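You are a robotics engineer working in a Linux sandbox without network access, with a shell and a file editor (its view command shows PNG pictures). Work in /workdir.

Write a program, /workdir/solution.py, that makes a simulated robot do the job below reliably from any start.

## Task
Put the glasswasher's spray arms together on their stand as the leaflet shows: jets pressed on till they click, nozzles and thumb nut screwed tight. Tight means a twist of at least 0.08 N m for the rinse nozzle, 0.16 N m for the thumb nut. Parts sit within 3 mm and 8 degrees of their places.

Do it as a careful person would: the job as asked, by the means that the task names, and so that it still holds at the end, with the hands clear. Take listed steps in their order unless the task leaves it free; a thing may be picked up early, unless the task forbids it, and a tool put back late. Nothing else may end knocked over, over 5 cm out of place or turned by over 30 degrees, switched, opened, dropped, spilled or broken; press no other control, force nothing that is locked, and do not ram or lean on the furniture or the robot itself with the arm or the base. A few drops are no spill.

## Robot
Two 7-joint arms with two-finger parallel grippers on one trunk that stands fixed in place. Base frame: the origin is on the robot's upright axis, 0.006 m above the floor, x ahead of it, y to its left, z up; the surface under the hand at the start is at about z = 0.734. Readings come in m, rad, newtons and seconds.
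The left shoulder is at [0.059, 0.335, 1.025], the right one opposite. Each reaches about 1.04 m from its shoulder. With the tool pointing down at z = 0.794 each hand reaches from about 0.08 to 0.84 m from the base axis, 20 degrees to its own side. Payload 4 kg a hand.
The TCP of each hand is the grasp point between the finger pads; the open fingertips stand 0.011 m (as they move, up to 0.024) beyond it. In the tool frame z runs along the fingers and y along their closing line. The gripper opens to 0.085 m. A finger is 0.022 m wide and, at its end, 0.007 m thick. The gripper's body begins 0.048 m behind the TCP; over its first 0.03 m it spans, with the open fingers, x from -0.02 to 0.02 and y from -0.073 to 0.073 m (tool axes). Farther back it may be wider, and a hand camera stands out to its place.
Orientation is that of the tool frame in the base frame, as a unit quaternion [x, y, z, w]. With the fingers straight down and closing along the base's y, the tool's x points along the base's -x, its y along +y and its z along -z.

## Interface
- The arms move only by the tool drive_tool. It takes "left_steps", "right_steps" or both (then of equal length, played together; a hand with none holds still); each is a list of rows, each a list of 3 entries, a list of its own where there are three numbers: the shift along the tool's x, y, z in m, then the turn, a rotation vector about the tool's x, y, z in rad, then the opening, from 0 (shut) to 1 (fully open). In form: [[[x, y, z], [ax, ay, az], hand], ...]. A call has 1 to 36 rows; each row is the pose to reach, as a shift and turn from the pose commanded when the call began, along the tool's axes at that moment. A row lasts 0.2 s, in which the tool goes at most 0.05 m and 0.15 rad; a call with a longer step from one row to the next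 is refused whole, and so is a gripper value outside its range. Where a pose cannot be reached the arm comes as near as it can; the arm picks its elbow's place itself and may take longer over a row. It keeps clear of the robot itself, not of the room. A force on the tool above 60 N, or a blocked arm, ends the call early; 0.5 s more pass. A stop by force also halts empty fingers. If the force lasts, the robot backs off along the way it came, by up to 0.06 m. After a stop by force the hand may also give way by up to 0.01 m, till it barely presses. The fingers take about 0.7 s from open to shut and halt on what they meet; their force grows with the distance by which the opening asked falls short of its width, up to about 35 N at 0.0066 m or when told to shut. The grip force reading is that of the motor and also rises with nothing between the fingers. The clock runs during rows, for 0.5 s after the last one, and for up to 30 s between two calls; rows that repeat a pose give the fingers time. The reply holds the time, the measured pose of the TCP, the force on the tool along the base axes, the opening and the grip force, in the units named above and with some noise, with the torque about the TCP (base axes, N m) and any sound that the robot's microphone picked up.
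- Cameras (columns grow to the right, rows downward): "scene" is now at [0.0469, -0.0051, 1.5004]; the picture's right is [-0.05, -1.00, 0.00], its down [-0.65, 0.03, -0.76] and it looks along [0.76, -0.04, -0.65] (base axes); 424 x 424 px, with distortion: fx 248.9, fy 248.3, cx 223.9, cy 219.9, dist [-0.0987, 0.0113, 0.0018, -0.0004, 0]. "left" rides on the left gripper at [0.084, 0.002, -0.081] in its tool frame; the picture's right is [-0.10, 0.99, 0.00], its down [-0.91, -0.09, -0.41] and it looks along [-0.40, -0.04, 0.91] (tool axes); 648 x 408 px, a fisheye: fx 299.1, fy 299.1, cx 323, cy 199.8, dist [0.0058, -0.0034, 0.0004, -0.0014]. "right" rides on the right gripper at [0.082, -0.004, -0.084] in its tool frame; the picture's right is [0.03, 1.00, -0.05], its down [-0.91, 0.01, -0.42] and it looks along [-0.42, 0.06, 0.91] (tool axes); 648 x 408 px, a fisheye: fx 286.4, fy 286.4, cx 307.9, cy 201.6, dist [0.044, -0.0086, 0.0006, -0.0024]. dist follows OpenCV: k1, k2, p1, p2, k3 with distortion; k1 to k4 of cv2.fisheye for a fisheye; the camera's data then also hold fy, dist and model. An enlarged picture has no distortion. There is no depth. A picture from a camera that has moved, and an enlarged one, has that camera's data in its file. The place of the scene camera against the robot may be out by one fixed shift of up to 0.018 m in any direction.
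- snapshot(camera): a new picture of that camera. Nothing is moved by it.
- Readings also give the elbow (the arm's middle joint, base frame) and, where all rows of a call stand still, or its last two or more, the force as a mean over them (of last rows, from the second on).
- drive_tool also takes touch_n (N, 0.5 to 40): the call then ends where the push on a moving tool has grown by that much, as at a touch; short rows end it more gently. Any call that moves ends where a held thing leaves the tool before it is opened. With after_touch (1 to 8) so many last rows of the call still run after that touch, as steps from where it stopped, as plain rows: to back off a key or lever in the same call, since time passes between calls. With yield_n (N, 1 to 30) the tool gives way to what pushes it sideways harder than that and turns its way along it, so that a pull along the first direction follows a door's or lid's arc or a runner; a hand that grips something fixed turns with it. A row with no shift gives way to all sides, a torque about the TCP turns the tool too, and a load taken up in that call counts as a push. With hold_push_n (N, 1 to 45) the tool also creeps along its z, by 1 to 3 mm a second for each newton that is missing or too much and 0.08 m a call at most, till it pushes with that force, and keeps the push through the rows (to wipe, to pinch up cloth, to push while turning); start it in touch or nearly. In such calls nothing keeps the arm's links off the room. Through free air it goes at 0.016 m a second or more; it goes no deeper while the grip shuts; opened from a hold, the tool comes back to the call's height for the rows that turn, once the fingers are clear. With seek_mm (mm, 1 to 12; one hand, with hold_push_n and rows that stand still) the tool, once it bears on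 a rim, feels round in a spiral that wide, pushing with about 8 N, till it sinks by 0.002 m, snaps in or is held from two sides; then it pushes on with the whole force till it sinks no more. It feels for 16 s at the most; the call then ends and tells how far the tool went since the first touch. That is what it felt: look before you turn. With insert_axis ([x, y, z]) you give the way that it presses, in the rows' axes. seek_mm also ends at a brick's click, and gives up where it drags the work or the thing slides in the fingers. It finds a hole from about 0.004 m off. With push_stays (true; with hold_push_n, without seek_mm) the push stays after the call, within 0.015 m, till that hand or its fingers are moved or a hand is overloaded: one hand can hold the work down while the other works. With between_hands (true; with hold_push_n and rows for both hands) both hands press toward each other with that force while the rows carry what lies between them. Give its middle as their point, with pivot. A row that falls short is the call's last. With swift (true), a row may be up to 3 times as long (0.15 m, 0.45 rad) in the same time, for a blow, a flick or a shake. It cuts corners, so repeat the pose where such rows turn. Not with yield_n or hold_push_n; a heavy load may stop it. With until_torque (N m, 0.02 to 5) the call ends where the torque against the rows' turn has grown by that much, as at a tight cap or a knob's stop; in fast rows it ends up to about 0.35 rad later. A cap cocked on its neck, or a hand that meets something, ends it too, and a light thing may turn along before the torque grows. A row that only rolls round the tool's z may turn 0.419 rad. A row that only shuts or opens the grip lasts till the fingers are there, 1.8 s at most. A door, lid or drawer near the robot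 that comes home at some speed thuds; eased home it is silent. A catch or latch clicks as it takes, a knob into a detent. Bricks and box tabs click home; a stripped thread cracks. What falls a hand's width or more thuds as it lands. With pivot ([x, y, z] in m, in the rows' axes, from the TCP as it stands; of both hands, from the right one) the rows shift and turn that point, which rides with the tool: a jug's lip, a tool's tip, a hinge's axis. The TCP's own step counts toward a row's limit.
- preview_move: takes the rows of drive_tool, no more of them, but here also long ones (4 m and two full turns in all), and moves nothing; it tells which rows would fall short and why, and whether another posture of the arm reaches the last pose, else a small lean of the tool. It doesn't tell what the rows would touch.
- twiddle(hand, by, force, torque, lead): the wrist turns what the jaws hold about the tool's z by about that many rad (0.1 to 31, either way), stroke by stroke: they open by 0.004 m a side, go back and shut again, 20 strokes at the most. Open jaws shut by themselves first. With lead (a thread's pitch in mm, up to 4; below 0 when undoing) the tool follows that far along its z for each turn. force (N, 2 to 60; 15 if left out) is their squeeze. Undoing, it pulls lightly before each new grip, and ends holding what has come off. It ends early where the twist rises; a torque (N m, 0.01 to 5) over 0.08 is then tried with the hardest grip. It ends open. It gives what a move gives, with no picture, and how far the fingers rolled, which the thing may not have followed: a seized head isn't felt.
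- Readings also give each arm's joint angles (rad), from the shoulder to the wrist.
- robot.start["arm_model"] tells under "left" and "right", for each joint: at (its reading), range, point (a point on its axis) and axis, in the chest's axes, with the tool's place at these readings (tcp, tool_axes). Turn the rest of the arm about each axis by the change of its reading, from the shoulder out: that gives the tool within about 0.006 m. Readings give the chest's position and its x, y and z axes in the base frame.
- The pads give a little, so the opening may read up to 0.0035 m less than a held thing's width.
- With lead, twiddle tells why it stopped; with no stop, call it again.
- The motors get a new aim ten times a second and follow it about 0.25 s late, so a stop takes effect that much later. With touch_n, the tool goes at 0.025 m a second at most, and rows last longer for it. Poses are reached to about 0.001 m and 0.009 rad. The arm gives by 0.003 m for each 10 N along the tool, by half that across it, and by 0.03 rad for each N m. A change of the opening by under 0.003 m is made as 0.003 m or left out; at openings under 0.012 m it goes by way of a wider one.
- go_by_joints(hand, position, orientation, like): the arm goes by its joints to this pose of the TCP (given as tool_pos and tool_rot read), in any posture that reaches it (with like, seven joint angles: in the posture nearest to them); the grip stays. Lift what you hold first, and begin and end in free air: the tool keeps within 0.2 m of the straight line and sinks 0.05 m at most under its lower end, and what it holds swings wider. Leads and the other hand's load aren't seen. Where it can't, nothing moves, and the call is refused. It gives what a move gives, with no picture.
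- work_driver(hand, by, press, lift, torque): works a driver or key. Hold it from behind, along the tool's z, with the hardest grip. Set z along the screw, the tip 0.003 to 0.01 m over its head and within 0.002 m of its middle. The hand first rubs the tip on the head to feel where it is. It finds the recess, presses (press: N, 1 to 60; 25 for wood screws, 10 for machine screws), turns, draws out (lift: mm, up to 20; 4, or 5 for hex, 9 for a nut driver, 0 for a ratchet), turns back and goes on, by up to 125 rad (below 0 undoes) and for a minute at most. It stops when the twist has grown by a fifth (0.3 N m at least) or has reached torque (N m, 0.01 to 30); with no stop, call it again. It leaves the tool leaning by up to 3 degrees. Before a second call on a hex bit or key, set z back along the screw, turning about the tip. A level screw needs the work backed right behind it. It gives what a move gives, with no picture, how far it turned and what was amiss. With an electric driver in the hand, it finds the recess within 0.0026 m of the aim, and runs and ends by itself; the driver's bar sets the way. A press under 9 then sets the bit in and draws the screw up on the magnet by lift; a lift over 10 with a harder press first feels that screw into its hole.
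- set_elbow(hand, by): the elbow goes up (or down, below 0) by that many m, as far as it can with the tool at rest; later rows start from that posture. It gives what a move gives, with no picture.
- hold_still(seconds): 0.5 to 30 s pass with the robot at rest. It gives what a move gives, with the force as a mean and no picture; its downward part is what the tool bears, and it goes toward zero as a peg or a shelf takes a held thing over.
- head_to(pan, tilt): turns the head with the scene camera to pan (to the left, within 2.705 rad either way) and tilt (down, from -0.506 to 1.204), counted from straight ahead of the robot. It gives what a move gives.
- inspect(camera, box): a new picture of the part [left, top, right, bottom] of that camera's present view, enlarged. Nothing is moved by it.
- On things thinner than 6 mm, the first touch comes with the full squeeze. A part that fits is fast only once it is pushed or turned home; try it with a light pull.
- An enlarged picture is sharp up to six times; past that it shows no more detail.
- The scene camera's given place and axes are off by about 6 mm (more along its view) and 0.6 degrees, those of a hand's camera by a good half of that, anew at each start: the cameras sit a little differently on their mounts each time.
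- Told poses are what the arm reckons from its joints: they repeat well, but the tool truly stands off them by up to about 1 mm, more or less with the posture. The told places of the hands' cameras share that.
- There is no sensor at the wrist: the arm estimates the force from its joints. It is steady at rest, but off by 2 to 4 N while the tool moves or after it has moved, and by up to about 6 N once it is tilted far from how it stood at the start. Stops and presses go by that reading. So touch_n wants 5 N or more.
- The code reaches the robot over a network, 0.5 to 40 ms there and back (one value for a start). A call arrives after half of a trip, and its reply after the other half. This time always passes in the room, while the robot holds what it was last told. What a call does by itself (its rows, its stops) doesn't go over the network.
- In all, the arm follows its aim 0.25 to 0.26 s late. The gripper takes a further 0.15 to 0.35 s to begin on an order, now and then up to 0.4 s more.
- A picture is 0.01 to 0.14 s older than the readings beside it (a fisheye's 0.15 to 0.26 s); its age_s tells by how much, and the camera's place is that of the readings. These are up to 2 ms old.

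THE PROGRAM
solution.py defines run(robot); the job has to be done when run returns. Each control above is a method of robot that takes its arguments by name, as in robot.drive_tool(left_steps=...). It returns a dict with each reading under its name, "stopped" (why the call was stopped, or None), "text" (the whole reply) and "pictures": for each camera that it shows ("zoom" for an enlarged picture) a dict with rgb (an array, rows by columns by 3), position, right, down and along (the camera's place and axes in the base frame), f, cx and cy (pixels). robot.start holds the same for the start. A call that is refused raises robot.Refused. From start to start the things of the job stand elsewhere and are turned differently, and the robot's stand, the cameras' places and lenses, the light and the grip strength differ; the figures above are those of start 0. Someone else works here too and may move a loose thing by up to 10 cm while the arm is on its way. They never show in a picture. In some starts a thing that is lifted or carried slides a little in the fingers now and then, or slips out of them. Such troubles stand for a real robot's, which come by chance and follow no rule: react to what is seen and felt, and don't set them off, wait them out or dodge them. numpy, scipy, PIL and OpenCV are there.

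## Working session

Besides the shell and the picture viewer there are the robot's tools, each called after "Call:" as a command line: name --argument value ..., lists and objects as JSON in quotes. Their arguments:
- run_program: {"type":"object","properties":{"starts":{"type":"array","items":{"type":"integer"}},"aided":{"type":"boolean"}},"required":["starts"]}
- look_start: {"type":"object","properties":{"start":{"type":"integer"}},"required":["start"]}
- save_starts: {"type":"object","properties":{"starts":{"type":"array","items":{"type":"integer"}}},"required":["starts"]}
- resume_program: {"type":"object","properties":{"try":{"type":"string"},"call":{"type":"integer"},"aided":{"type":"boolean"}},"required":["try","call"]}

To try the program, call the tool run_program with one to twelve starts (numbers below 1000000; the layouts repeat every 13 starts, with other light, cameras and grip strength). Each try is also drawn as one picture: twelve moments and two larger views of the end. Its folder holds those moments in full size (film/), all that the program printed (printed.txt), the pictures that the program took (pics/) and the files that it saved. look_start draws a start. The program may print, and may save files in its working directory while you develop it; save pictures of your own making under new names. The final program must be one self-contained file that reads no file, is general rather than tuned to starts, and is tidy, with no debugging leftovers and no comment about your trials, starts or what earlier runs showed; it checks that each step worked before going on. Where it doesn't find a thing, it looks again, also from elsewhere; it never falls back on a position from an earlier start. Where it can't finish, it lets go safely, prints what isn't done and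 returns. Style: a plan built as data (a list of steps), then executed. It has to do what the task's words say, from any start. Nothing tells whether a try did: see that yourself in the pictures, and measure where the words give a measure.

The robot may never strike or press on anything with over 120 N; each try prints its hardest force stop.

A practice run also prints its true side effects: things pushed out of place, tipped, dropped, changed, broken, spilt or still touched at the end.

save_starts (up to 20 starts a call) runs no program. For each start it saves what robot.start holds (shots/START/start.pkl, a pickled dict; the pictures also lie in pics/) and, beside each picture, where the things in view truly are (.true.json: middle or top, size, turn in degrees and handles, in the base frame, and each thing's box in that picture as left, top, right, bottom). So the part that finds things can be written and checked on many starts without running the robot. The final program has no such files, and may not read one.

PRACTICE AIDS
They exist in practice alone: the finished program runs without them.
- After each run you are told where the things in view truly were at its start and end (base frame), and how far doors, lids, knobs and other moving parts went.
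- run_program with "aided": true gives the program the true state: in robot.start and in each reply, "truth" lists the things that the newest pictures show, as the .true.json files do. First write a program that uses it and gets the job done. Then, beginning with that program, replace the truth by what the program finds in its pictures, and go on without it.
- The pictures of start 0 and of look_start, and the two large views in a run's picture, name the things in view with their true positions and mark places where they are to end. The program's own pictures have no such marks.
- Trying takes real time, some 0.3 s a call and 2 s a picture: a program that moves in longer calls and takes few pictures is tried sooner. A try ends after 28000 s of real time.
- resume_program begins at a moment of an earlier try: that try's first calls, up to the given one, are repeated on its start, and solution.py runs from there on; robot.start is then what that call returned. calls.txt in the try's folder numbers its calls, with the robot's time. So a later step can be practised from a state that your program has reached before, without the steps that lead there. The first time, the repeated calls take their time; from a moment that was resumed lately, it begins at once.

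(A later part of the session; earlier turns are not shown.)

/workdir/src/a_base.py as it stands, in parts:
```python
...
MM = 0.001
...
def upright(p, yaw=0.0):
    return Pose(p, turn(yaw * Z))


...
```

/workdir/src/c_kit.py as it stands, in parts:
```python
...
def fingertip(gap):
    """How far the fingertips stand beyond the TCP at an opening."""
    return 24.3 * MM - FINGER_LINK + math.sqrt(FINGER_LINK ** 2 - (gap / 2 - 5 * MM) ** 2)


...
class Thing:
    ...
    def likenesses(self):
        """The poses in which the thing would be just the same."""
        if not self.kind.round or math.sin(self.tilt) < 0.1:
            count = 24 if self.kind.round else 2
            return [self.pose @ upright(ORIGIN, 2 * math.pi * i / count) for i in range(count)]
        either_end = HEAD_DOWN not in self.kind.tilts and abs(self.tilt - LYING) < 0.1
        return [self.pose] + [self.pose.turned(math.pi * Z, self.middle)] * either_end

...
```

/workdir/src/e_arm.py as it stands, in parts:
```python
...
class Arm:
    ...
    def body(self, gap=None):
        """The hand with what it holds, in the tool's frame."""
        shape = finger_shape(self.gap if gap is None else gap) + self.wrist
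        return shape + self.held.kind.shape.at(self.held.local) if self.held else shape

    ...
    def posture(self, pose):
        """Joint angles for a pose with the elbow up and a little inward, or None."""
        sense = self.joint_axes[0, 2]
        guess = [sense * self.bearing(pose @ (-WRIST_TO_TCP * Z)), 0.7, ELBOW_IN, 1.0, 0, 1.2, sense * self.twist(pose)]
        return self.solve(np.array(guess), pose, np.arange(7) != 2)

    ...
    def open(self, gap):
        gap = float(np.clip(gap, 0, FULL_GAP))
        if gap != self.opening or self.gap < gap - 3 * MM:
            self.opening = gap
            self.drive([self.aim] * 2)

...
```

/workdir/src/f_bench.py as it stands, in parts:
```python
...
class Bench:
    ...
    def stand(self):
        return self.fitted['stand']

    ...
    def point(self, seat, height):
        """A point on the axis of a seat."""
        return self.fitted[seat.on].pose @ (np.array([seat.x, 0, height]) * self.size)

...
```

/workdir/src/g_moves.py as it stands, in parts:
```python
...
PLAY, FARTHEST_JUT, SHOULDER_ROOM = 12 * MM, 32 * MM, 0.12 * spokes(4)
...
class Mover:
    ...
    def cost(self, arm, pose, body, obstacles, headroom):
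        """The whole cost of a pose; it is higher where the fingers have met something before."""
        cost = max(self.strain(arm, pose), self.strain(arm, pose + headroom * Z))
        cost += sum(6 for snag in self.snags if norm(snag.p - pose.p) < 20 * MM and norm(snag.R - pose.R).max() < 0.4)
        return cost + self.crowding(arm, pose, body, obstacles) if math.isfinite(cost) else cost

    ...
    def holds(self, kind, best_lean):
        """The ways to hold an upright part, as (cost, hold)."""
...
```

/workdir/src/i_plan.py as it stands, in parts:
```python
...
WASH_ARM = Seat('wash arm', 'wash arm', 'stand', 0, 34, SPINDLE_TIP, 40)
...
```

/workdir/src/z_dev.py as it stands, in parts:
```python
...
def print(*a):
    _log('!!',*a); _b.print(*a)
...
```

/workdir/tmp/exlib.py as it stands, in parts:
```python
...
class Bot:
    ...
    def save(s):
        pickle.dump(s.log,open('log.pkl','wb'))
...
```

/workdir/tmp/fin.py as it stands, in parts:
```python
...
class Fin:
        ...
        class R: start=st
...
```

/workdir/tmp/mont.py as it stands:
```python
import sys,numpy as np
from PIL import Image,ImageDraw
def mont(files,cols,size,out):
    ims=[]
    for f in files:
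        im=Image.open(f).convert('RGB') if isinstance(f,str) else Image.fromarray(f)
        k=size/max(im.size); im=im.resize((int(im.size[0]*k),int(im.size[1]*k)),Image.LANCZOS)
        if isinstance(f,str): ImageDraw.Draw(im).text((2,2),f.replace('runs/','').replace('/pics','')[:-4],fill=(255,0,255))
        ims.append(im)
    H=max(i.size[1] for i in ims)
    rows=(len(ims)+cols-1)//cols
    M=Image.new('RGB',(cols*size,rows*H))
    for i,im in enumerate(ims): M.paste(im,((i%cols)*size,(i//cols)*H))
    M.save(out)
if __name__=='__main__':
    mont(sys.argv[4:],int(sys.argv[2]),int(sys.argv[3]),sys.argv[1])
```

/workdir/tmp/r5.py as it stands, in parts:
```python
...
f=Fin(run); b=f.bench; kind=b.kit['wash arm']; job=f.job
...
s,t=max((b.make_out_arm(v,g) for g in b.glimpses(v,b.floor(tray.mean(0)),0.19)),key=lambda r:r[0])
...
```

View /workdir/tmp/o.png

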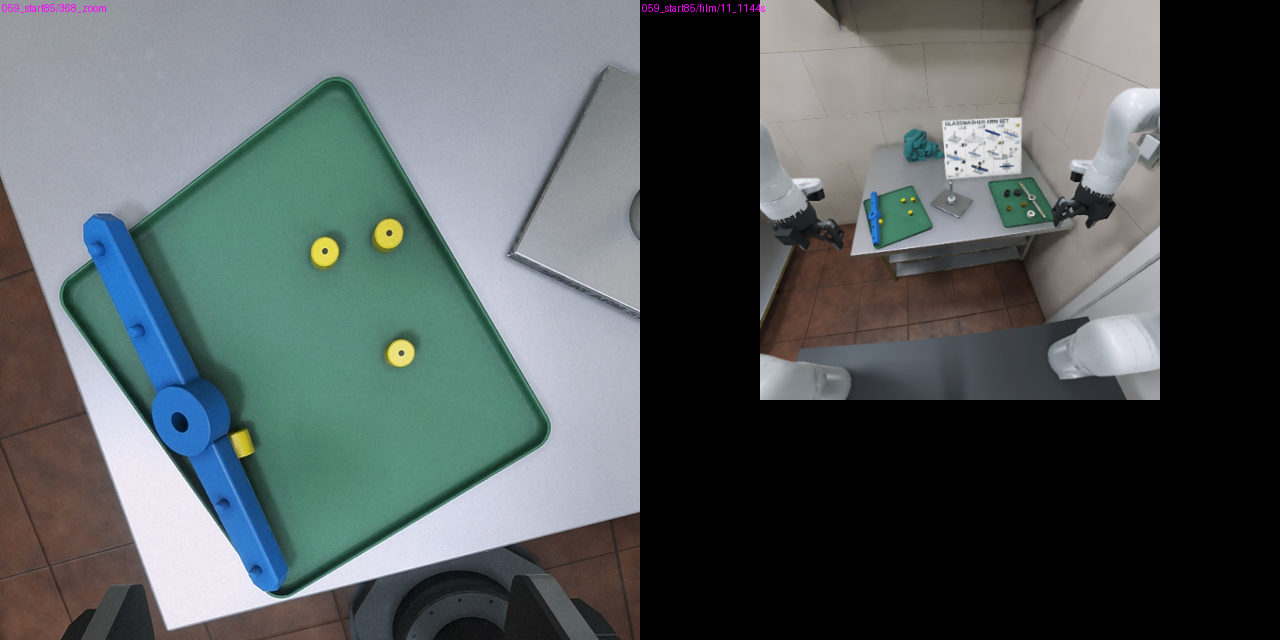

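```bash
cd /workdir && cat src/e_arm.py
```

```text
# ---------------------------------------------------------------- the arms

WRIST_TO_TCP, REACH, ELBOW_IN, ELBOW_ROOM = 0.309, 0.722, 0.15, 0.055
ROLL_LIMITS, DRAWN_IN = (1.5, 2.9, 2.9), (-0.2, ELBOW_IN, 2.35)


class Link:
    """Calls the robot and keeps its newest readings."""

    def __init__(self, robot):
        self.robot, self.readings, self.clicks = robot, robot.start, 0

    def call(self, control, **arguments):
        try:
            reply = getattr(self.robot, control)(**arguments)
        except self.robot.Refused as refusal:
            raise Trouble(f'{control} was refused: {refusal}') from refusal
        if 't' in reply:
            self.readings = reply
        self.clicks += any(sound in str(reply.get('heard')) for sound in ('snap', 'click'))
        return reply


class Arm:
    """One arm with its gripper and its camera."""

    def __init__(self, link, side):
        self.link, self.side = link, side
        start = link.robot.start
        model, chest = start['arm_model'][side], Pose(start['chest position'], np.transpose(start['chest axes']))
        self.rest, self.limits = np.array(model['at']), np.array(model['range'])
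        self.joint_points, self.joint_axes = chest @ model['point'], unit(np.array(model['axis'])) @ chest.R.T
        self.rest_pose = chest @ Pose(model['tcp'], np.transpose(model['tool_axes']))
        self.shoulder = np.r_[self.joint_points[0, :2], self.joint_points[1, 2]]
        picture = start['pictures'].get(side) or link.call('snapshot', camera=side)['pictures'][side]
        self.lens, self.mount = Lens(picture), self.pose.inverse @ camera_pose(picture)
        self.wrist = wrist_shape(self.mount.p)
        self.mount_error, self.calibrated, self.aim = Pose(), False, self.pose
        self.opening, self.held, self.held_width, self.parked = FULL_GAP, None, 0.0, False
        self.area = None

    def reading(self, name):
        return np.array(self.link.readings[f'{self.side}_{name}'])

    @property
    def pose(self):
        return Pose(self.reading('tool_pos'), Rotation.from_quat(self.reading('tool_rot')).as_matrix())

    @property
    def gap(self):
        return float(self.reading('finger_gap'))

    @property
    def angles(self):
        return self.reading('joint angles')

    @property
    def lag(self):
        """How far the tool stands over its aim. The arm is springy, so this is a good measure of force."""
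        return self.pose.p[2] - self.aim.p[2]

    @property
    def load(self):
        return np.array([self.reading('contact_force'), self.reading('ft_torque')])

    @property
    def empty(self):
        return not self.held or self.gap < 0.4 * self.held_width

    @property
    def wound(self):
        """Whether the wrist has flipped over or gone round, so that it has little room to turn."""
        angles = self.posture(self.aim)
        return angles is None or abs(angles - self.angles)[6] > 2

    @property
    def camera(self):
        return self.mount @ self.mount_error

    def body(self, gap=None):
        """The hand with what it holds, in the tool's frame."""
        shape = finger_shape(self.gap if gap is None else gap) + self.wrist
        return shape + self.held.kind.shape.at(self.held.local) if self.held else shape

    def footprint(self, pose, gap):
        """Points that cover the hand at a pose and its arm, as seen from above."""
        limb = np.linspace(pose @ (-WRIST_TO_TCP * Z), self.shoulder, 12)[:, None] + 50 * MM * spokes(8)
        return np.vstack([pose @ self.body(gap).skin[:, 0], *limb]) * [1, 1, 0]

    def bearing(self, point):
        return bearing(point - self.shoulder)

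    def twist(self, pose):
        """How far the camera is turned from the side of the hand that faces away from the shoulder."""
        return wrap(math.atan2(pose.R[0, 1], -pose.R[1, 1]) - self.bearing(pose.p))

    def stretch(self, pose):
        return float(norm(pose @ (-WRIST_TO_TCP * Z) - self.shoulder))

    def jut(self, pose):
        """How far the hand stands out of the work area, beyond which there may be a wall."""
        return max(0.0, -inside(self.area, pose @ self.wrist.skin[:, 0]).min())

    def within_reach(self, pose):
        """The pose, drawn level toward the shoulder if the arm is too short for it."""
        wrist = pose @ (-WRIST_TO_TCP * Z) - self.shoulder
        excess = norm(wrist[:2]) - math.sqrt((REACH + 4 * MM) ** 2 - wrist[2] ** 2)
        return pose + -max(excess, 0) * heading(bearing(wrist))

    def forward(self, angles):
        """The tool's pose at some joint angles, how it moves with each joint, and the elbow's place."""
        moved, points, axes = Pose(), [], []
        for point, axis, change in zip(self.joint_points, self.joint_axes, angles - self.rest):
            points.append(moved @ point)
            axes.append(moved.R @ axis)
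            moved = moved.turned(axes[-1] * change, points[-1])
        pose = moved @ self.rest_pose
        return pose, np.c_[np.cross(axes, pose.p - points), axes].T, points[3]

    def solve(self, angles, pose, free=1):
        """The joint angles for a pose that the least motion leads to, as the arm itself picks them, or None."""
        for _ in range(50):
            now, rates, _ = self.forward(angles)
            miss, rates = np.r_[pose.p - now.p, turn_vector(pose.R @ now.R.T)], rates * free
            if abs(miss).max() < 3e-4:
                return angles
            change = rates.T @ np.linalg.solve(rates @ rates.T + 1e-4 * np.eye(6), miss)
            angles = np.clip(angles + change * min(1, 0.3 / abs(change).max()), *(self.limits + [0.08, -0.08]).T)
        return None

    def posture(self, pose):
        """Joint angles for a pose with the elbow up and a little inward, or None."""
        sense = self.joint_axes[0, 2]
        guess = [sense * self.bearing(pose @ (-WRIST_TO_TCP * Z)), 0.7, ELBOW_IN, 1.0, 0, 1.2, sense * self.twist(pose)]
        return self.solve(np.array(guess), pose, np.arange(7) != 2)

    def clear_run(self, angles, poses):
        """Through how many of the poses the wrist would keep off its stops, and the elbow up and clear of any wall."""
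        as_reckoned = self.forward(angles)[0] @ self.aim.inverse
        for count, pose in enumerate(poses):
            found = self.solve(angles, as_reckoned @ pose)
            angles = angles if found is None else found
            inward = math.sin(angles[1]) * math.sin(angles[2])
            swung_out = inward < 0.02 and inside(self.area, self.forward(angles)[2]) < ELBOW_ROOM
            if swung_out or not -0.4 < inward < 0.72 or (abs(angles[2::2]) > ROLL_LIMITS).any():
                return count
        return len(poses)

    def tuck(self, poses):
        """Swings the elbow, with the tool at rest in free air, so that it stays clear longest along the poses."""
        here, rates, _ = self.forward(self.angles)
        trails = [([self.angles], sense * np.linalg.svd(rates)[2][-1]) for sense in (1, -1)]
        longest, hops = self.clear_run(self.angles, poses), []
        while trails and longest < len(poses):
            trail, way = trails.pop(0)
            angles = self.solve(trail[-1] + 0.2 * way / abs(way).max(), here)
            if angles is not None and len(trail) < 12 and norm(angles - trail[-1]) > 0.1:
                trails.append((trail + [angles], angles - trail[-1]))
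                run = self.clear_run(angles, poses)
                if run > longest:
                    longest, hops = run, trail[1:] + [angles]
        for angles in hops:
            if not self.hop(self.aim, angles):
                break

    def line(self, start, goal, step=25 * MM, angle=0.1):
        """Poses from start (left out) to goal; the hand turns the way that does not wind up the wrist."""
        spin = self.twist(goal) - self.twist(start) + wrap(self.bearing(goal.p) - self.bearing(start.p))
        if abs(wrap(spin)) < 0.5:
            spin = wrap(spin)
        tilt = turn_vector(turn(-spin * Z) @ goal.R @ start.R.T)
        count = math.ceil(max(1, norm(goal.p - start.p) / step, (abs(spin) + norm(tilt)) / angle))
        return [Pose(start.p + t * (goal.p - start.p), turn(t * spin * Z) @ turn(t * tilt) @ start.R)
                for t in np.arange(1, count + 1) / count]

    def route(self, start, goal, step=25 * MM, angle=0.1):
        """A line, bent toward the middle of the work area where the hand would jut out on the way."""
        allowed, middle = max(self.jut(start), self.jut(goal)), self.area.mean(axis=0)
        return [pose + max(0.0, self.jut(pose) - allowed) * heading(bearing(middle - pose.p))
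                for pose in self.line(start, goal, step, angle)]

    def drive(self, poses, **stops):
        """Goes through the poses, in one row each where that will do; returns why it was stopped, or None."""
        path = [self.aim]
        for pose in poses:
            last, step = path[-1], path[-1].inverse @ pose
            count = 1 + int(max(norm(step.p) / 0.045, norm(turn_vector(step.R)) / 0.14))
            path += [last.toward(pose, (i + 1) / count) for i in range(count)]
        for first in range(1, len(path), 36):
            batch = path[first:first + 36]
            steps = [self.aim.inverse @ pose for pose in batch]
            steps = [[step.p.tolist(), turn_vector(step.R).tolist(), self.opening / FULL_GAP] for step in steps]
            stopped = self.link.call('drive_tool', **{f'{self.side}_steps': steps}, **stops)['stopped']
            miss = batch[-1].inverse @ self.pose
            if not stopped and (norm(miss.p) > 30 * MM or norm(turn_vector(miss.R)) > 0.15):
                stopped = 'the hand has fallen short of its aim'
            self.aim = self.pose if stopped else batch[-1]
            if self.held and self.empty:
                raise Trouble(f'the {self.held.kind.name} is no longer between the fingers')
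            if stopped:
                return stopped
        return None

    def expect_no_stop(self, stopped):
        if stopped:
            raise Trouble(f'the {self.side} arm was stopped: {stopped}')

    def follow(self, poses):
        """Goes through free air and comes to rest."""
        self.expect_no_stop(self.drive(poses + poses[-1:]))
        self.aim = self.aim.toward(self.pose, 0.3 if norm(self.pose.p - self.aim.p) < 2 * MM else 1)

    def follow_tucked(self, poses):
        """Goes through free air, and halts to set the elbow or the wrist right wherever that is called for."""
        count = self.clear_run(self.angles, poses)
        while poses:
            if count:
                self.follow(poses[:count])
            poses = poses[count:]
            if poses and abs(self.angles[4::2]).max() > 2.5 and self.wound:
                self.unwind()
            self.tuck(poses)
            count = max(2, self.clear_run(self.angles, poses))

    def glide(self, goal, step=25 * MM, angle=0.1):
        self.follow(self.line(self.aim, goal, step, angle))

    def upward(self, height, step):
        return [self.within_reach(pose) for pose in self.line(self.aim, self.aim + height * Z, step)]

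    def lift(self, height, step=15 * MM):
        self.follow(self.upward(height, step))

    def feel(self, goal, force=7, step=1.5 * MM):
        """Goes slowly toward a pose; tells whether a touch ended the move."""
        return bool(self.drive(self.line(self.aim, goal, step), touch_n=force))

    def bear_on(self, goal):
        """Goes down toward a pose till the hand bears lightly on something."""
        if self.feel(goal):
            for pose in self.line(self.aim, goal, 2 * MM):
                if self.drive([pose]) or self.lag > 4.5 * MM:
                    break

    def push(self, way, force, rows, shift=ORIGIN, **options):
        """Lets the tool creep along a way till it pushes with a force, while its aim goes by a shift."""
        poses = [self.aim + share * shift for share in np.linspace(0, 1, rows)]
        self.drive(poses, hold_push_n=force, insert_axis=(way @ self.aim.R).tolist(), **options)

    def hold_down(self, force):
        """Bears down and stays so; gives way to any sideways force, which would slide the work."""
        unloaded = self.load[0]
        for share in (0.35, 0.7, 1, 1):
            self.push(-Z, share * force, 7, 0.8 * MM * (self.load[0] - unloaded) * [1, 1, 0], push_stays=True)

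    def ease_off(self, way):
        """Ends a push, and takes up the aim that it has crept to."""
        self.push(way, 4, 7)
        self.aim = self.pose + 3 * MM * way

    def draw_out(self, stretch):
        """Pulls steadily up on what the fingers grip, with the aim that far over the tool, till it gives."""
        gap = self.gap
        for _ in range(80):
            self.drive(self.line(self.aim, self.aim + (stretch + self.lag) * Z, 2 * MM))
            self.drive([self.aim] * 12)
            if self.gap < gap / 2:
                raise Trouble('the fingers have slipped off')
            if self.lag > -3 * MM:
                return
        self.relax()
        raise Trouble('a steady pull does not free the part')

    def held_from(self, way):
        """Tries a small step and takes it back; tells whether something holds the hand from going that way."""
        aim, start = self.aim, self.pose
        self.drive([aim + step * MM * way for step in (2, 4, 6, 6)])
        moved = (self.pose.p - start.p) @ way
        self.drive([aim + step * MM * way for step in (3, 0)])
        return moved < 3.3 * MM

    def relax(self):
        """Takes off most of the force with which the hand bears on something."""
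        if norm(self.pose.p - self.aim.p) > 2 * MM:
            self.drive([self.aim.toward(self.pose, 0.8)])

    def hop(self, goal, angles):
        """Goes to a pose by the joints; tells whether there was a way."""
        try:
            reply = self.link.call('go_by_joints', hand=self.side, position=goal.p.tolist(),
                                   orientation=Rotation.from_matrix(goal.R).as_quat().tolist(), like=angles.tolist())
        except Trouble:
            return False
        self.aim = self.pose if reply['stopped'] else goal
        self.expect_no_stop(reply['stopped'])
        return True

    def swing_out(self, way):
        """How much farther than at its ends the hand would jut out on a way through some joint angles."""
        steps = np.vstack([np.linspace(one, other, 9) for one, other in zip([self.angles] + way, way)])
        juts = [self.jut(self.forward(angles)[0]) for angles in steps]
        return max(juts) - max(juts[0], juts[-1])

    def leap(self, goal, allowed):
        """Goes by the joints to a pose unless the hand would swing out too far; tells whether it did.

        Where the wrist straightens on the way, the arm may be drawn in meanwhile.
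        """
        angles = self.posture(goal)
        if angles is None:
            return False
        halfway = (self.angles + angles) / 2
        halfway[1:4] = DRAWN_IN
        swing = self.swing_out([angles])
        if abs(halfway[5]) < 0.6 and self.swing_out([halfway, angles]) < min(swing - 8 * MM, allowed):
            return self.hop(self.forward(halfway)[0], halfway) and self.hop(goal, angles)
        return swing < allowed and self.hop(goal, angles)

    def jump(self, goal):
        """Goes to a pose high over the work."""
        if not self.leap(goal, math.inf if self.wound else 8 * MM):
            self.follow_tucked(self.route(self.aim, goal))

    def unwind(self):
        """Goes up to the shoulder's height, sets the wrist right there and comes back."""
        here = self.aim
        self.drive(self.upward(max(0.0, self.shoulder[2] - here.p[2]), 25 * MM))
        self.leap(self.aim, math.inf)
        self.glide(here)

    def open(self, gap):
        gap = float(np.clip(gap, 0, FULL_GAP))
        if gap != self.opening or self.gap < gap - 3 * MM:
            self.opening = gap
            self.drive([self.aim] * 2)

    def shut_on(self, width):
        self.open(0)
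        if not 0.94 * width - 3.5 * MM < self.gap < width + 2.5 * MM:
            raise Trouble(f'the fingers shut to {self.gap / MM:.0f} mm on something {width / MM:.0f} mm wide')

    def look(self, points=None):
        """An enlarged picture of the points, or the camera's whole view."""
        if points is None:
            picture = self.link.call('snapshot', camera=self.side)['pictures'][self.side]
        else:
            pixels = np.clip(self.lens.pixels((self.pose @ self.camera).inverse @ points), 0, self.lens.size)
            low, high = pixels.min(axis=0), pixels.max(axis=0)
            half = int(np.clip((high - low).max() / 2 + 14, 54, self.lens.size.min() / 2))
            u, v = np.clip((low + high) / 2, half, self.lens.size - half).astype(int).tolist()
            box = [u - half, v - half, u + half, v + half]
            picture = self.link.call('inspect', camera=self.side, box=box)['pictures']['zoom']
        return View(picture, camera_pose(picture) @ self.mount_error, finger_shape(self.gap).at(self.pose))

    def look_at(self, point, radius):
        return self.look(point + radius * spokes(8))
```

```bash
cd /workdir && cat >> tmp/r5.py <<'E'
print('-----')
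home=b.point(WASH_ARM,WASH_ARM.z)
arm=f.arms['left']
for c,hold in job.holds(kind,.5):
    for pose in t.likenesses():
        p=pose@hold.pose; body=arm.body(hold.width+PLAY)
        k=job.cost(arm,p,body,obst,50*MM)
        if math.isfinite(k):
            gs=[job.cost(arm,upright(home+d*Z,b.stand.pose.yaw+i*math.pi/12)@hold.pose,body,obst,.13) for i in range(24) for d in (0,.035)]
            print(f'OK lean {math.asin(hold.pose.R[2,0]):.2f} tip {(hold.pose@(fingertip(hold.width)*Z)*1000).round()} c {c:.1f} k {k:.1f} goal {min(gs):.1f} posture {arm.posture(p)}')
E
python3 tmp/r5.py | grep -E "lean 0.(66|80|92)|-----"; ls runs/059_start85/pics | grep png | sed -n 30,75p | tr '\n' ' '
```

```text
left lean 0.66 x 5 w 54 strain inf stretch 0.389 jut 0.049 fing -2.1 wrist 56 rise 11.4
left lean 0.66 x 5 w 54 strain inf stretch 0.391 jut 0.066 fing -2.2 wrist 51 rise 12.0
left lean 0.66 x 5 w 54 strain inf stretch 0.389 jut 0.032 fing -1.9 wrist 61 rise 12.8
left lean 0.66 x 5 w 54 strain inf stretch 0.396 jut 0.083 fing -2.0 wrist 46 rise 12.8
left lean 0.66 x 5 w 54 strain 0.5 stretch 0.393 jut 0.019 fing -1.4 wrist 66 rise 10.5
left lean 0.66 x -42 w 29 strain inf stretch 0.339 jut 0.036 fing 1.4 wrist 57 rise 10.0
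left lean 0.66 x 52 w 29 strain inf stretch 0.433 jut 0.063 fing 4.3 wrist 60 rise 1.8
left lean 0.66 x 5 w 54 strain inf stretch 0.387 jut 0.054 fing 6.6 wrist 65 rise 0.0
left lean 0.80 x 6 w 54 strain 1.1 stretch 0.361 jut 0.024 fing -2.3 wrist 43 rise 13.3
left lean 0.80 x 6 w 54 strain inf stretch 0.363 jut 0.045 fing -2.3 wrist 38 rise 10.8
left lean 0.80 x 6 w 54 strain 0.5 stretch 0.362 jut 0.011 fing -2.2 wrist 48 rise 11.2
left lean 0.80 x 6 w 54 strain inf stretch 0.370 jut 0.065 fing -2.1 wrist 33 rise 13.7
left lean 0.80 x 6 w 54 strain 0.3 stretch 0.367 jut 0.003 fing -1.8 wrist 54 rise 11.9
left lean 0.80 x -41 w 29 strain 3.6 stretch 0.312 jut 0.011 fing 1.4 wrist 44 rise 10.0
left lean 0.80 x 53 w 29 strain inf stretch 0.404 jut 0.038 fing 4.2 wrist 46 rise 4.5
left lean 0.80 x 6 w 54 strain 1.4 stretch 0.359 jut 0.029 fing 6.4 wrist 52 rise 1.4
left lean 0.92 x 6 w 54 strain 1.4 stretch 0.345 jut 0.008 fing -2.5 wrist 31 rise 13.4
left lean 0.92 x 6 w 54 strain inf stretch 0.348 jut 0.025 fing -2.9 wrist 26 rise 12.0
left lean 0.92 x 6 w 54 strain 1.2 stretch 0.346 jut 0.000 fing -2.4 wrist 37 rise 10.5
left lean 0.92 x 6 w 54 strain inf stretch 0.355 jut 0.048 fing -4.0 wrist 21 rise 12.8
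left lean 0.92 x 6 w 54 strain 0.9 stretch 0.351 jut 0.000 fing -2.1 wrist 42 rise 13.9
left lean 0.92 x -41 w 29 strain inf stretch 0.297 jut 0.000 fing 1.3 wrist 32 rise 10.0
left lean 0.92 x 54 w 29 strain 0.5 stretch 0.386 jut 0.022 fing 4.1 wrist 34 rise 4.5
left lean 0.92 x 6 w 54 strain 1.6 stretch 0.341 jut 0.013 fing 6.2 wrist 40 rise 2.2
-----
097_right.png 098_zoom.png 099_zoom.png 100_zoom.png 101_zoom.png 102_zoom.png 103_zoom.png 104_zoom.png 105_zoom.png 106_zoom.png 107_zoom.png 112_left.png 113_zoom.png 114_zoom.png 115_zoom.png 116_zoom.png 117_zoom.png 122_zoom.png 127_zoom.png 134_zoom.png 136_zoom.png 150_zoom.png 157_zoom.png 256_left.png 257_zoom.png 258_zoom.png 259_zoom.png 260_zoom.png 261_zoom.png 262_zoom.png 263_zoom.png 269_right.png 270_zoom.png 273_zoom.png 274_zoom.png 276_zoom.png 277_zoom.png 278_zoom.png 279_zoom.png 280_zoom.png 281_zoom.png 282_zoom.png 283_zoom.png 284_zoom.png 285_zoom.png 286_zoom.png 
```

```bash
cd /workdir && R=runs/059_start85 && python3 tmp/mont.py tmp/o.png 3 520 $R/pics/097_right.png $R/pics/113_zoom.png $R/pics/150_zoom.png $R/pics/157_zoom.png $R/pics/257_zoom.png $R/film/05_255s.png && sed -n 148,258p $R/calls.txt | cut -c1-150 | awk 'NR<40 || NR>85'
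```

```text
148 271.0 s drive_tool
149 273.9 s drive_tool
150 275.1 s drive_tool
151 277.9 s drive_tool
152 279.1 s drive_tool
153 282.0 s drive_tool
154 282.9 s drive_tool
155 285.8 s drive_tool
156 286.7 s drive_tool
157 289.6 s drive_tool
158 290.5 s drive_tool
159 293.4 s drive_tool
160 294.3 s drive_tool
161 297.2 s drive_tool
162 298.1 s drive_tool
163 301.0 s drive_tool
164 301.9 s drive_tool
165 304.9 s drive_tool
166 305.8 s drive_tool
167 308.7 s drive_tool
168 309.4 s drive_tool
169 312.3 s drive_tool
170 313.0 s drive_tool
171 315.9 s drive_tool
172 316.6 s drive_tool
173 319.5 s drive_tool
174 320.2 s drive_tool
175 323.1 s drive_tool
176 323.9 s drive_tool
177 326.8 s drive_tool
178 327.5 s drive_tool
179 330.4 s drive_tool
180 331.1 s drive_tool
181 334.0 s drive_tool
182 334.7 s drive_tool
183 337.6 s drive_tool
184 338.3 s drive_tool
185 341.2 s drive_tool
186 341.9 s drive_tool
233 428.1 s drive_tool
234 428.1 s inspect
235 429.9 s inspect
236 432.3 s drive_tool
237 432.3 s inspect
238 433.9 s inspect
239 434.4 s inspect
240 434.7 s inspect
241 436.5 s inspect
242 436.9 s inspect
243 437.3 s inspect
244 439.2 s inspect
245 439.5 s inspect
246 439.9 s inspect
247 441.9 s inspect
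248 442.1 s inspect
249 447.4 s go_by_joints
250 449.7 s go_by_joints
251 451.0 s drive_tool
252 451.0 s inspect
253 452.8 s inspect
254 454.5 s inspect
255 454.8 s inspect
256 455.2 s inspect
257 457.2 s inspect
258 459.0 s inspect
```

View /workdir/tmp/o.png

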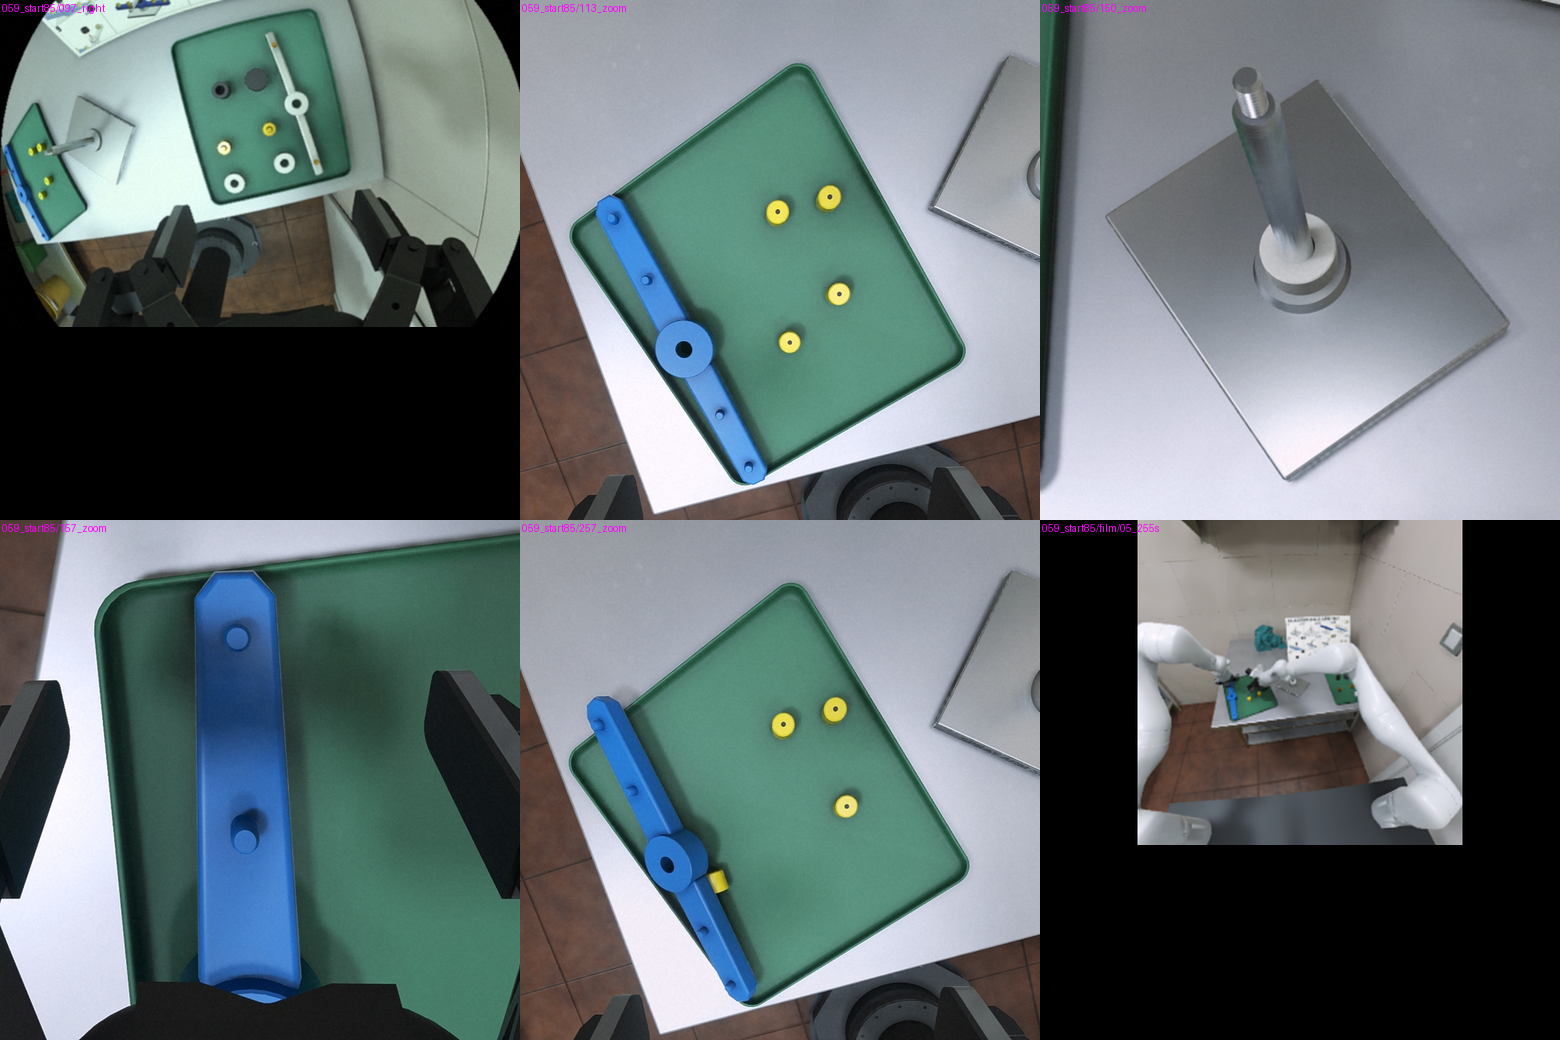

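```bash
cd /workdir && R=runs/059_start85 && sed -n 205,233p $R/calls.txt | tr '\n' ';' && python3 - <<'E'
from PIL import Image
R='/workdir/runs/059_start85/film/'
ims=[Image.open(R+n) for n in ('05_255s.png','06_395s.png','07_545s.png')]
print(ims[0].size)
w,h=ims[0].size
o=Image.new('RGB',(1500,500))
for i,m in enumerate(ims): o.paste(m.crop((int(.2*w),int(.38*h),int(.5*w),int(.68*h))).resize((500,500),Image.LANCZOS),(i*500,0))
o.save('/workdir/tmp/o.png')
E
cat > solution.py <<'E'
def run(robot):
    r = robot.snapshot(camera='scene')
    robot.inspect(camera='scene', box=[70, 160, 220, 310])
    for t in r.get('truth', []):
        if 'jet' in t['name'] or 'wash' in t['name']:
            print(t['name'], t.get('centre'), t.get('size'))
    print({k: v for k, v in robot.start.items() if 'tool_pos' in k or 'force' in k})
E
```

```text
205 377.4 s drive_tool;206 378.1 s drive_tool;207 381.0 s drive_tool;208 382.7 s drive_tool;209 390.4 s drive_tool;210 392.5 s drive_tool;211 393.8 s drive_tool;212 395.4 s drive_tool;213 397.3 s drive_tool;214 399.6 s drive_tool;215 403.5 s go_by_joints;216 408.2 s drive_tool;217 409.7 s drive_tool;218 409.7 s snapshot;219 409.8 s inspect;220 411.8 s inspect;221 411.9 s inspect;222 412.0 s inspect;223 412.1 s inspect;224 412.6 s inspect;225 412.9 s inspect;226 415.9 s go_by_joints;227 418.4 s go_by_joints;228 419.7 s drive_tool;229 421.4 s drive_tool;230 421.4 s snapshot;231 421.5 s inspect;232 426.0 s go_by_joints;233 428.1 s drive_tool;(640, 400)
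```

View /workdir/tmp/o.png

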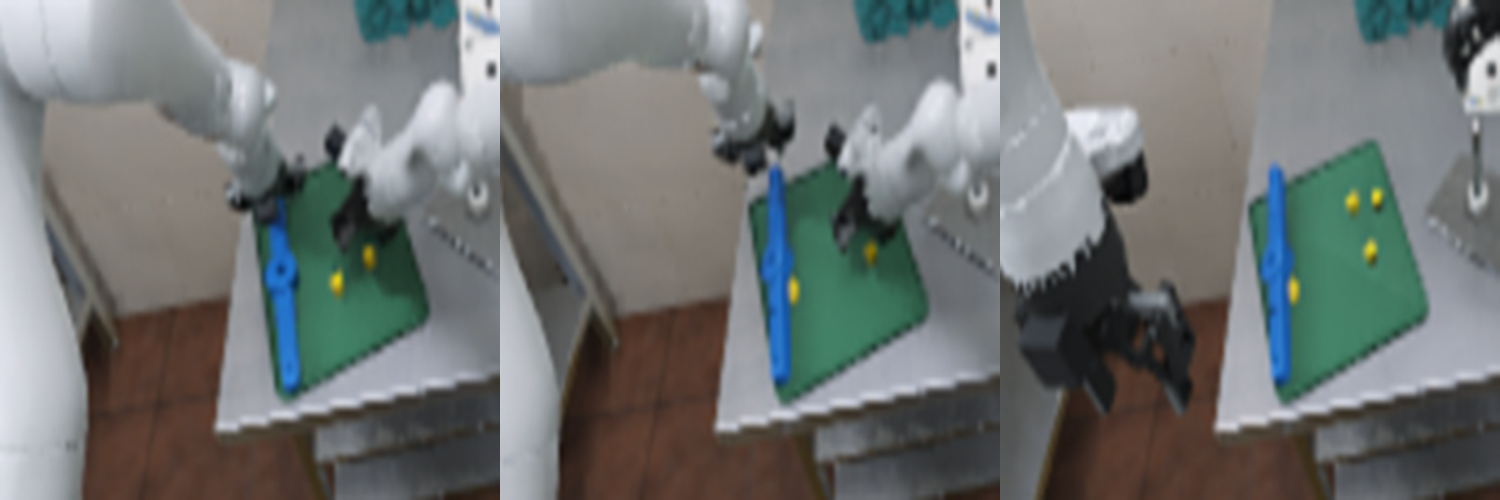

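Call:
resume_program --try "059_start85" --call 203 --aided true

```text
start 85: the program ran to its end; ended at 374 s after 2 calls; force stops 0; side effects: spray set left is still touched; spray wash arm is still touched; picture: runs/062_start85/film.png
truly, at the start (base frame, m): spindle stand middle [0.725, -0.052, 0.813], turned -127.0 degrees; bearing bush middle [0.593, -0.318, 0.752], turned 69.0 degrees; wash arm middle [0.654, 0.292, 0.759], turned 14.0 degrees; spacer sleeve middle [0.749, -0.329, 0.761], turned 24.0 degrees; rinse arm middle [0.706, -0.442, 0.756], turned -170.0 degrees; bearing bush middle [0.613, -0.408, 0.752], turned 134.0 degrees; wash jet middle [0.751, 0.182, 0.754], turned -77.0 degrees; wash jet middle [0.637, 0.196, 0.754], turned 175.0 degrees; wash jet middle [0.67, 0.144, 0.754], turned -168.0 degrees; wash jet middle [0.752, 0.136, 0.754], turned 82.0 degrees; rinse nozzle middle [0.657, -0.314, 0.756], turned -36.0 degrees; rinse nozzle middle [0.673, -0.393, 0.756], turned -6.0 degrees; thumb nut middle [0.755, -0.387, 0.755], turned -107.0 degrees; parts tray middle [0.684, 0.206, 0.748], turned -71.0 degrees; parts tray middle [0.711, -0.389, 0.748], turned -87.0 degrees
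truly, at the end (base frame, m): spindle stand middle [0.725, -0.052, 0.813], turned -127.0 degrees; bearing bush middle [0.726, -0.053, 0.77], turned 76.0 degrees; wash arm middle [0.657, 0.288, 0.822], turned 19.0 degrees; spacer sleeve middle [0.749, -0.329, 0.761], turned 24.0 degrees; rinse arm middle [0.706, -0.442, 0.756], turned -170.0 degrees; bearing bush middle [0.613, -0.408, 0.752], turned 134.0 degrees; wash jet middle [0.756, 0.176, 0.773], turned -77.0 degrees; wash jet middle [0.643, 0.187, 0.785], turned 176.0 degrees; wash jet middle [0.675, 0.138, 0.771], turned -167.0 degrees; wash jet middle [0.757, 0.131, 0.762], turned 82.0 degrees; rinse nozzle middle [0.657, -0.314, 0.756], turned -36.0 degrees; rinse nozzle middle [0.673, -0.393, 0.756], turned -6.0 degrees; thumb nut middle [0.755, -0.387, 0.755], turned -107.0 degrees; parts tray middle [0.686, 0.205, 0.779], turned -70.0 degrees
wash arm [0.657, 0.288, 0.822] [0.3, 0.051, 0.029]
wash jet [0.756, 0.176, 0.773] [0.019, 0.019, 0.019]
wash jet [0.643, 0.187, 0.785] [0.019, 0.019, 0.019]
wash jet [0.675, 0.138, 0.771] [0.019, 0.019, 0.019]
wash jet [0.757, 0.131, 0.762] [0.019, 0.019, 0.019]
{'left_tool_pos': [0.7605, 0.3234, 0.8392], 'left_contact_force': [6.1, 3.6, -19.7], 'left_mean force': [6.29, 3.32, -19.86], 'left_gripper_force': 41.4, 'right_tool_pos': [0.7222, 0.1963, 0.7972], 'right_contact_force': [-11.5, -9.2, 29.2], 'right_mean force': [-11.7, -9.32, 29.26], 'right_gripper_force': 30.6}
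```

Call:
resume_program --try "059_start85" --call 207 --aided true

```text
start 85: the program ran to its end; ended at 381 s after 2 calls; force stops 0; side effects: spray set left is still touched; spray wash arm is still touched; picture: runs/063_start85/film.png
truly, at the start (base frame, m): spindle stand middle [0.725, -0.052, 0.813], turned -127.0 degrees; bearing bush middle [0.593, -0.318, 0.752], turned 69.0 degrees; wash arm middle [0.654, 0.292, 0.759], turned 14.0 degrees; spacer sleeve middle [0.749, -0.329, 0.761], turned 24.0 degrees; rinse arm middle [0.706, -0.442, 0.756], turned -170.0 degrees; bearing bush middle [0.613, -0.408, 0.752], turned 134.0 degrees; wash jet middle [0.751, 0.182, 0.754], turned -77.0 degrees; wash jet middle [0.637, 0.196, 0.754], turned 175.0 degrees; wash jet middle [0.67, 0.144, 0.754], turned -168.0 degrees; wash jet middle [0.752, 0.136, 0.754], turned 82.0 degrees; rinse nozzle middle [0.657, -0.314, 0.756], turned -36.0 degrees; rinse nozzle middle [0.673, -0.393, 0.756], turned -6.0 degrees; thumb nut middle [0.755, -0.387, 0.755], turned -107.0 degrees; parts tray middle [0.684, 0.206, 0.748], turned -71.0 degrees; parts tray middle [0.711, -0.389, 0.748], turned -87.0 degrees
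truly, at the end (base frame, m): spindle stand middle [0.725, -0.052, 0.813], turned -127.0 degrees; bearing bush middle [0.726, -0.053, 0.77], turned 76.0 degrees; wash arm middle [0.656, 0.291, 0.831], turned 15.0 degrees; spacer sleeve middle [0.749, -0.329, 0.761], turned 24.0 degrees; wash jet middle [0.755, 0.179, 0.754], turned -77.0 degrees; wash jet middle [0.635, 0.275, 0.754], turned 94.0 degrees; wash jet middle [0.674, 0.14, 0.754], turned -167.0 degrees; wash jet middle [0.756, 0.133, 0.754], turned 83.0 degrees; rinse nozzle middle [0.657, -0.314, 0.756], turned -36.0 degrees; rinse nozzle middle [0.673, -0.393, 0.756], turned -6.0 degrees; thumb nut middle [0.755, -0.387, 0.755], turned -107.0 degrees; parts tray middle [0.683, 0.209, 0.748], turned -70.0 degrees
wash arm [0.656, 0.291, 0.831] [0.3, 0.051, 0.029]
wash jet [0.755, 0.179, 0.754] [0.019, 0.019, 0.019]
wash jet [0.635, 0.275, 0.754] [0.019, 0.019, 0.019]
wash jet [0.674, 0.14, 0.754] [0.019, 0.019, 0.019]
wash jet [0.756, 0.133, 0.754] [0.019, 0.019, 0.019]
{'left_tool_pos': [0.7615, 0.3185, 0.8535], 'left_contact_force': [-0.1, -1.2, -1.4], 'left_mean force': [0.72, -0.61, -4.24], 'left_gripper_force': 41.4, 'right_tool_pos': [0.7199, 0.1956, 0.7691], 'right_contact_force': [-1.9, 3.3, 1.3], 'right_mean force': [-3.07, 1.07, 5.29], 'right_gripper_force': 30.6}
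```

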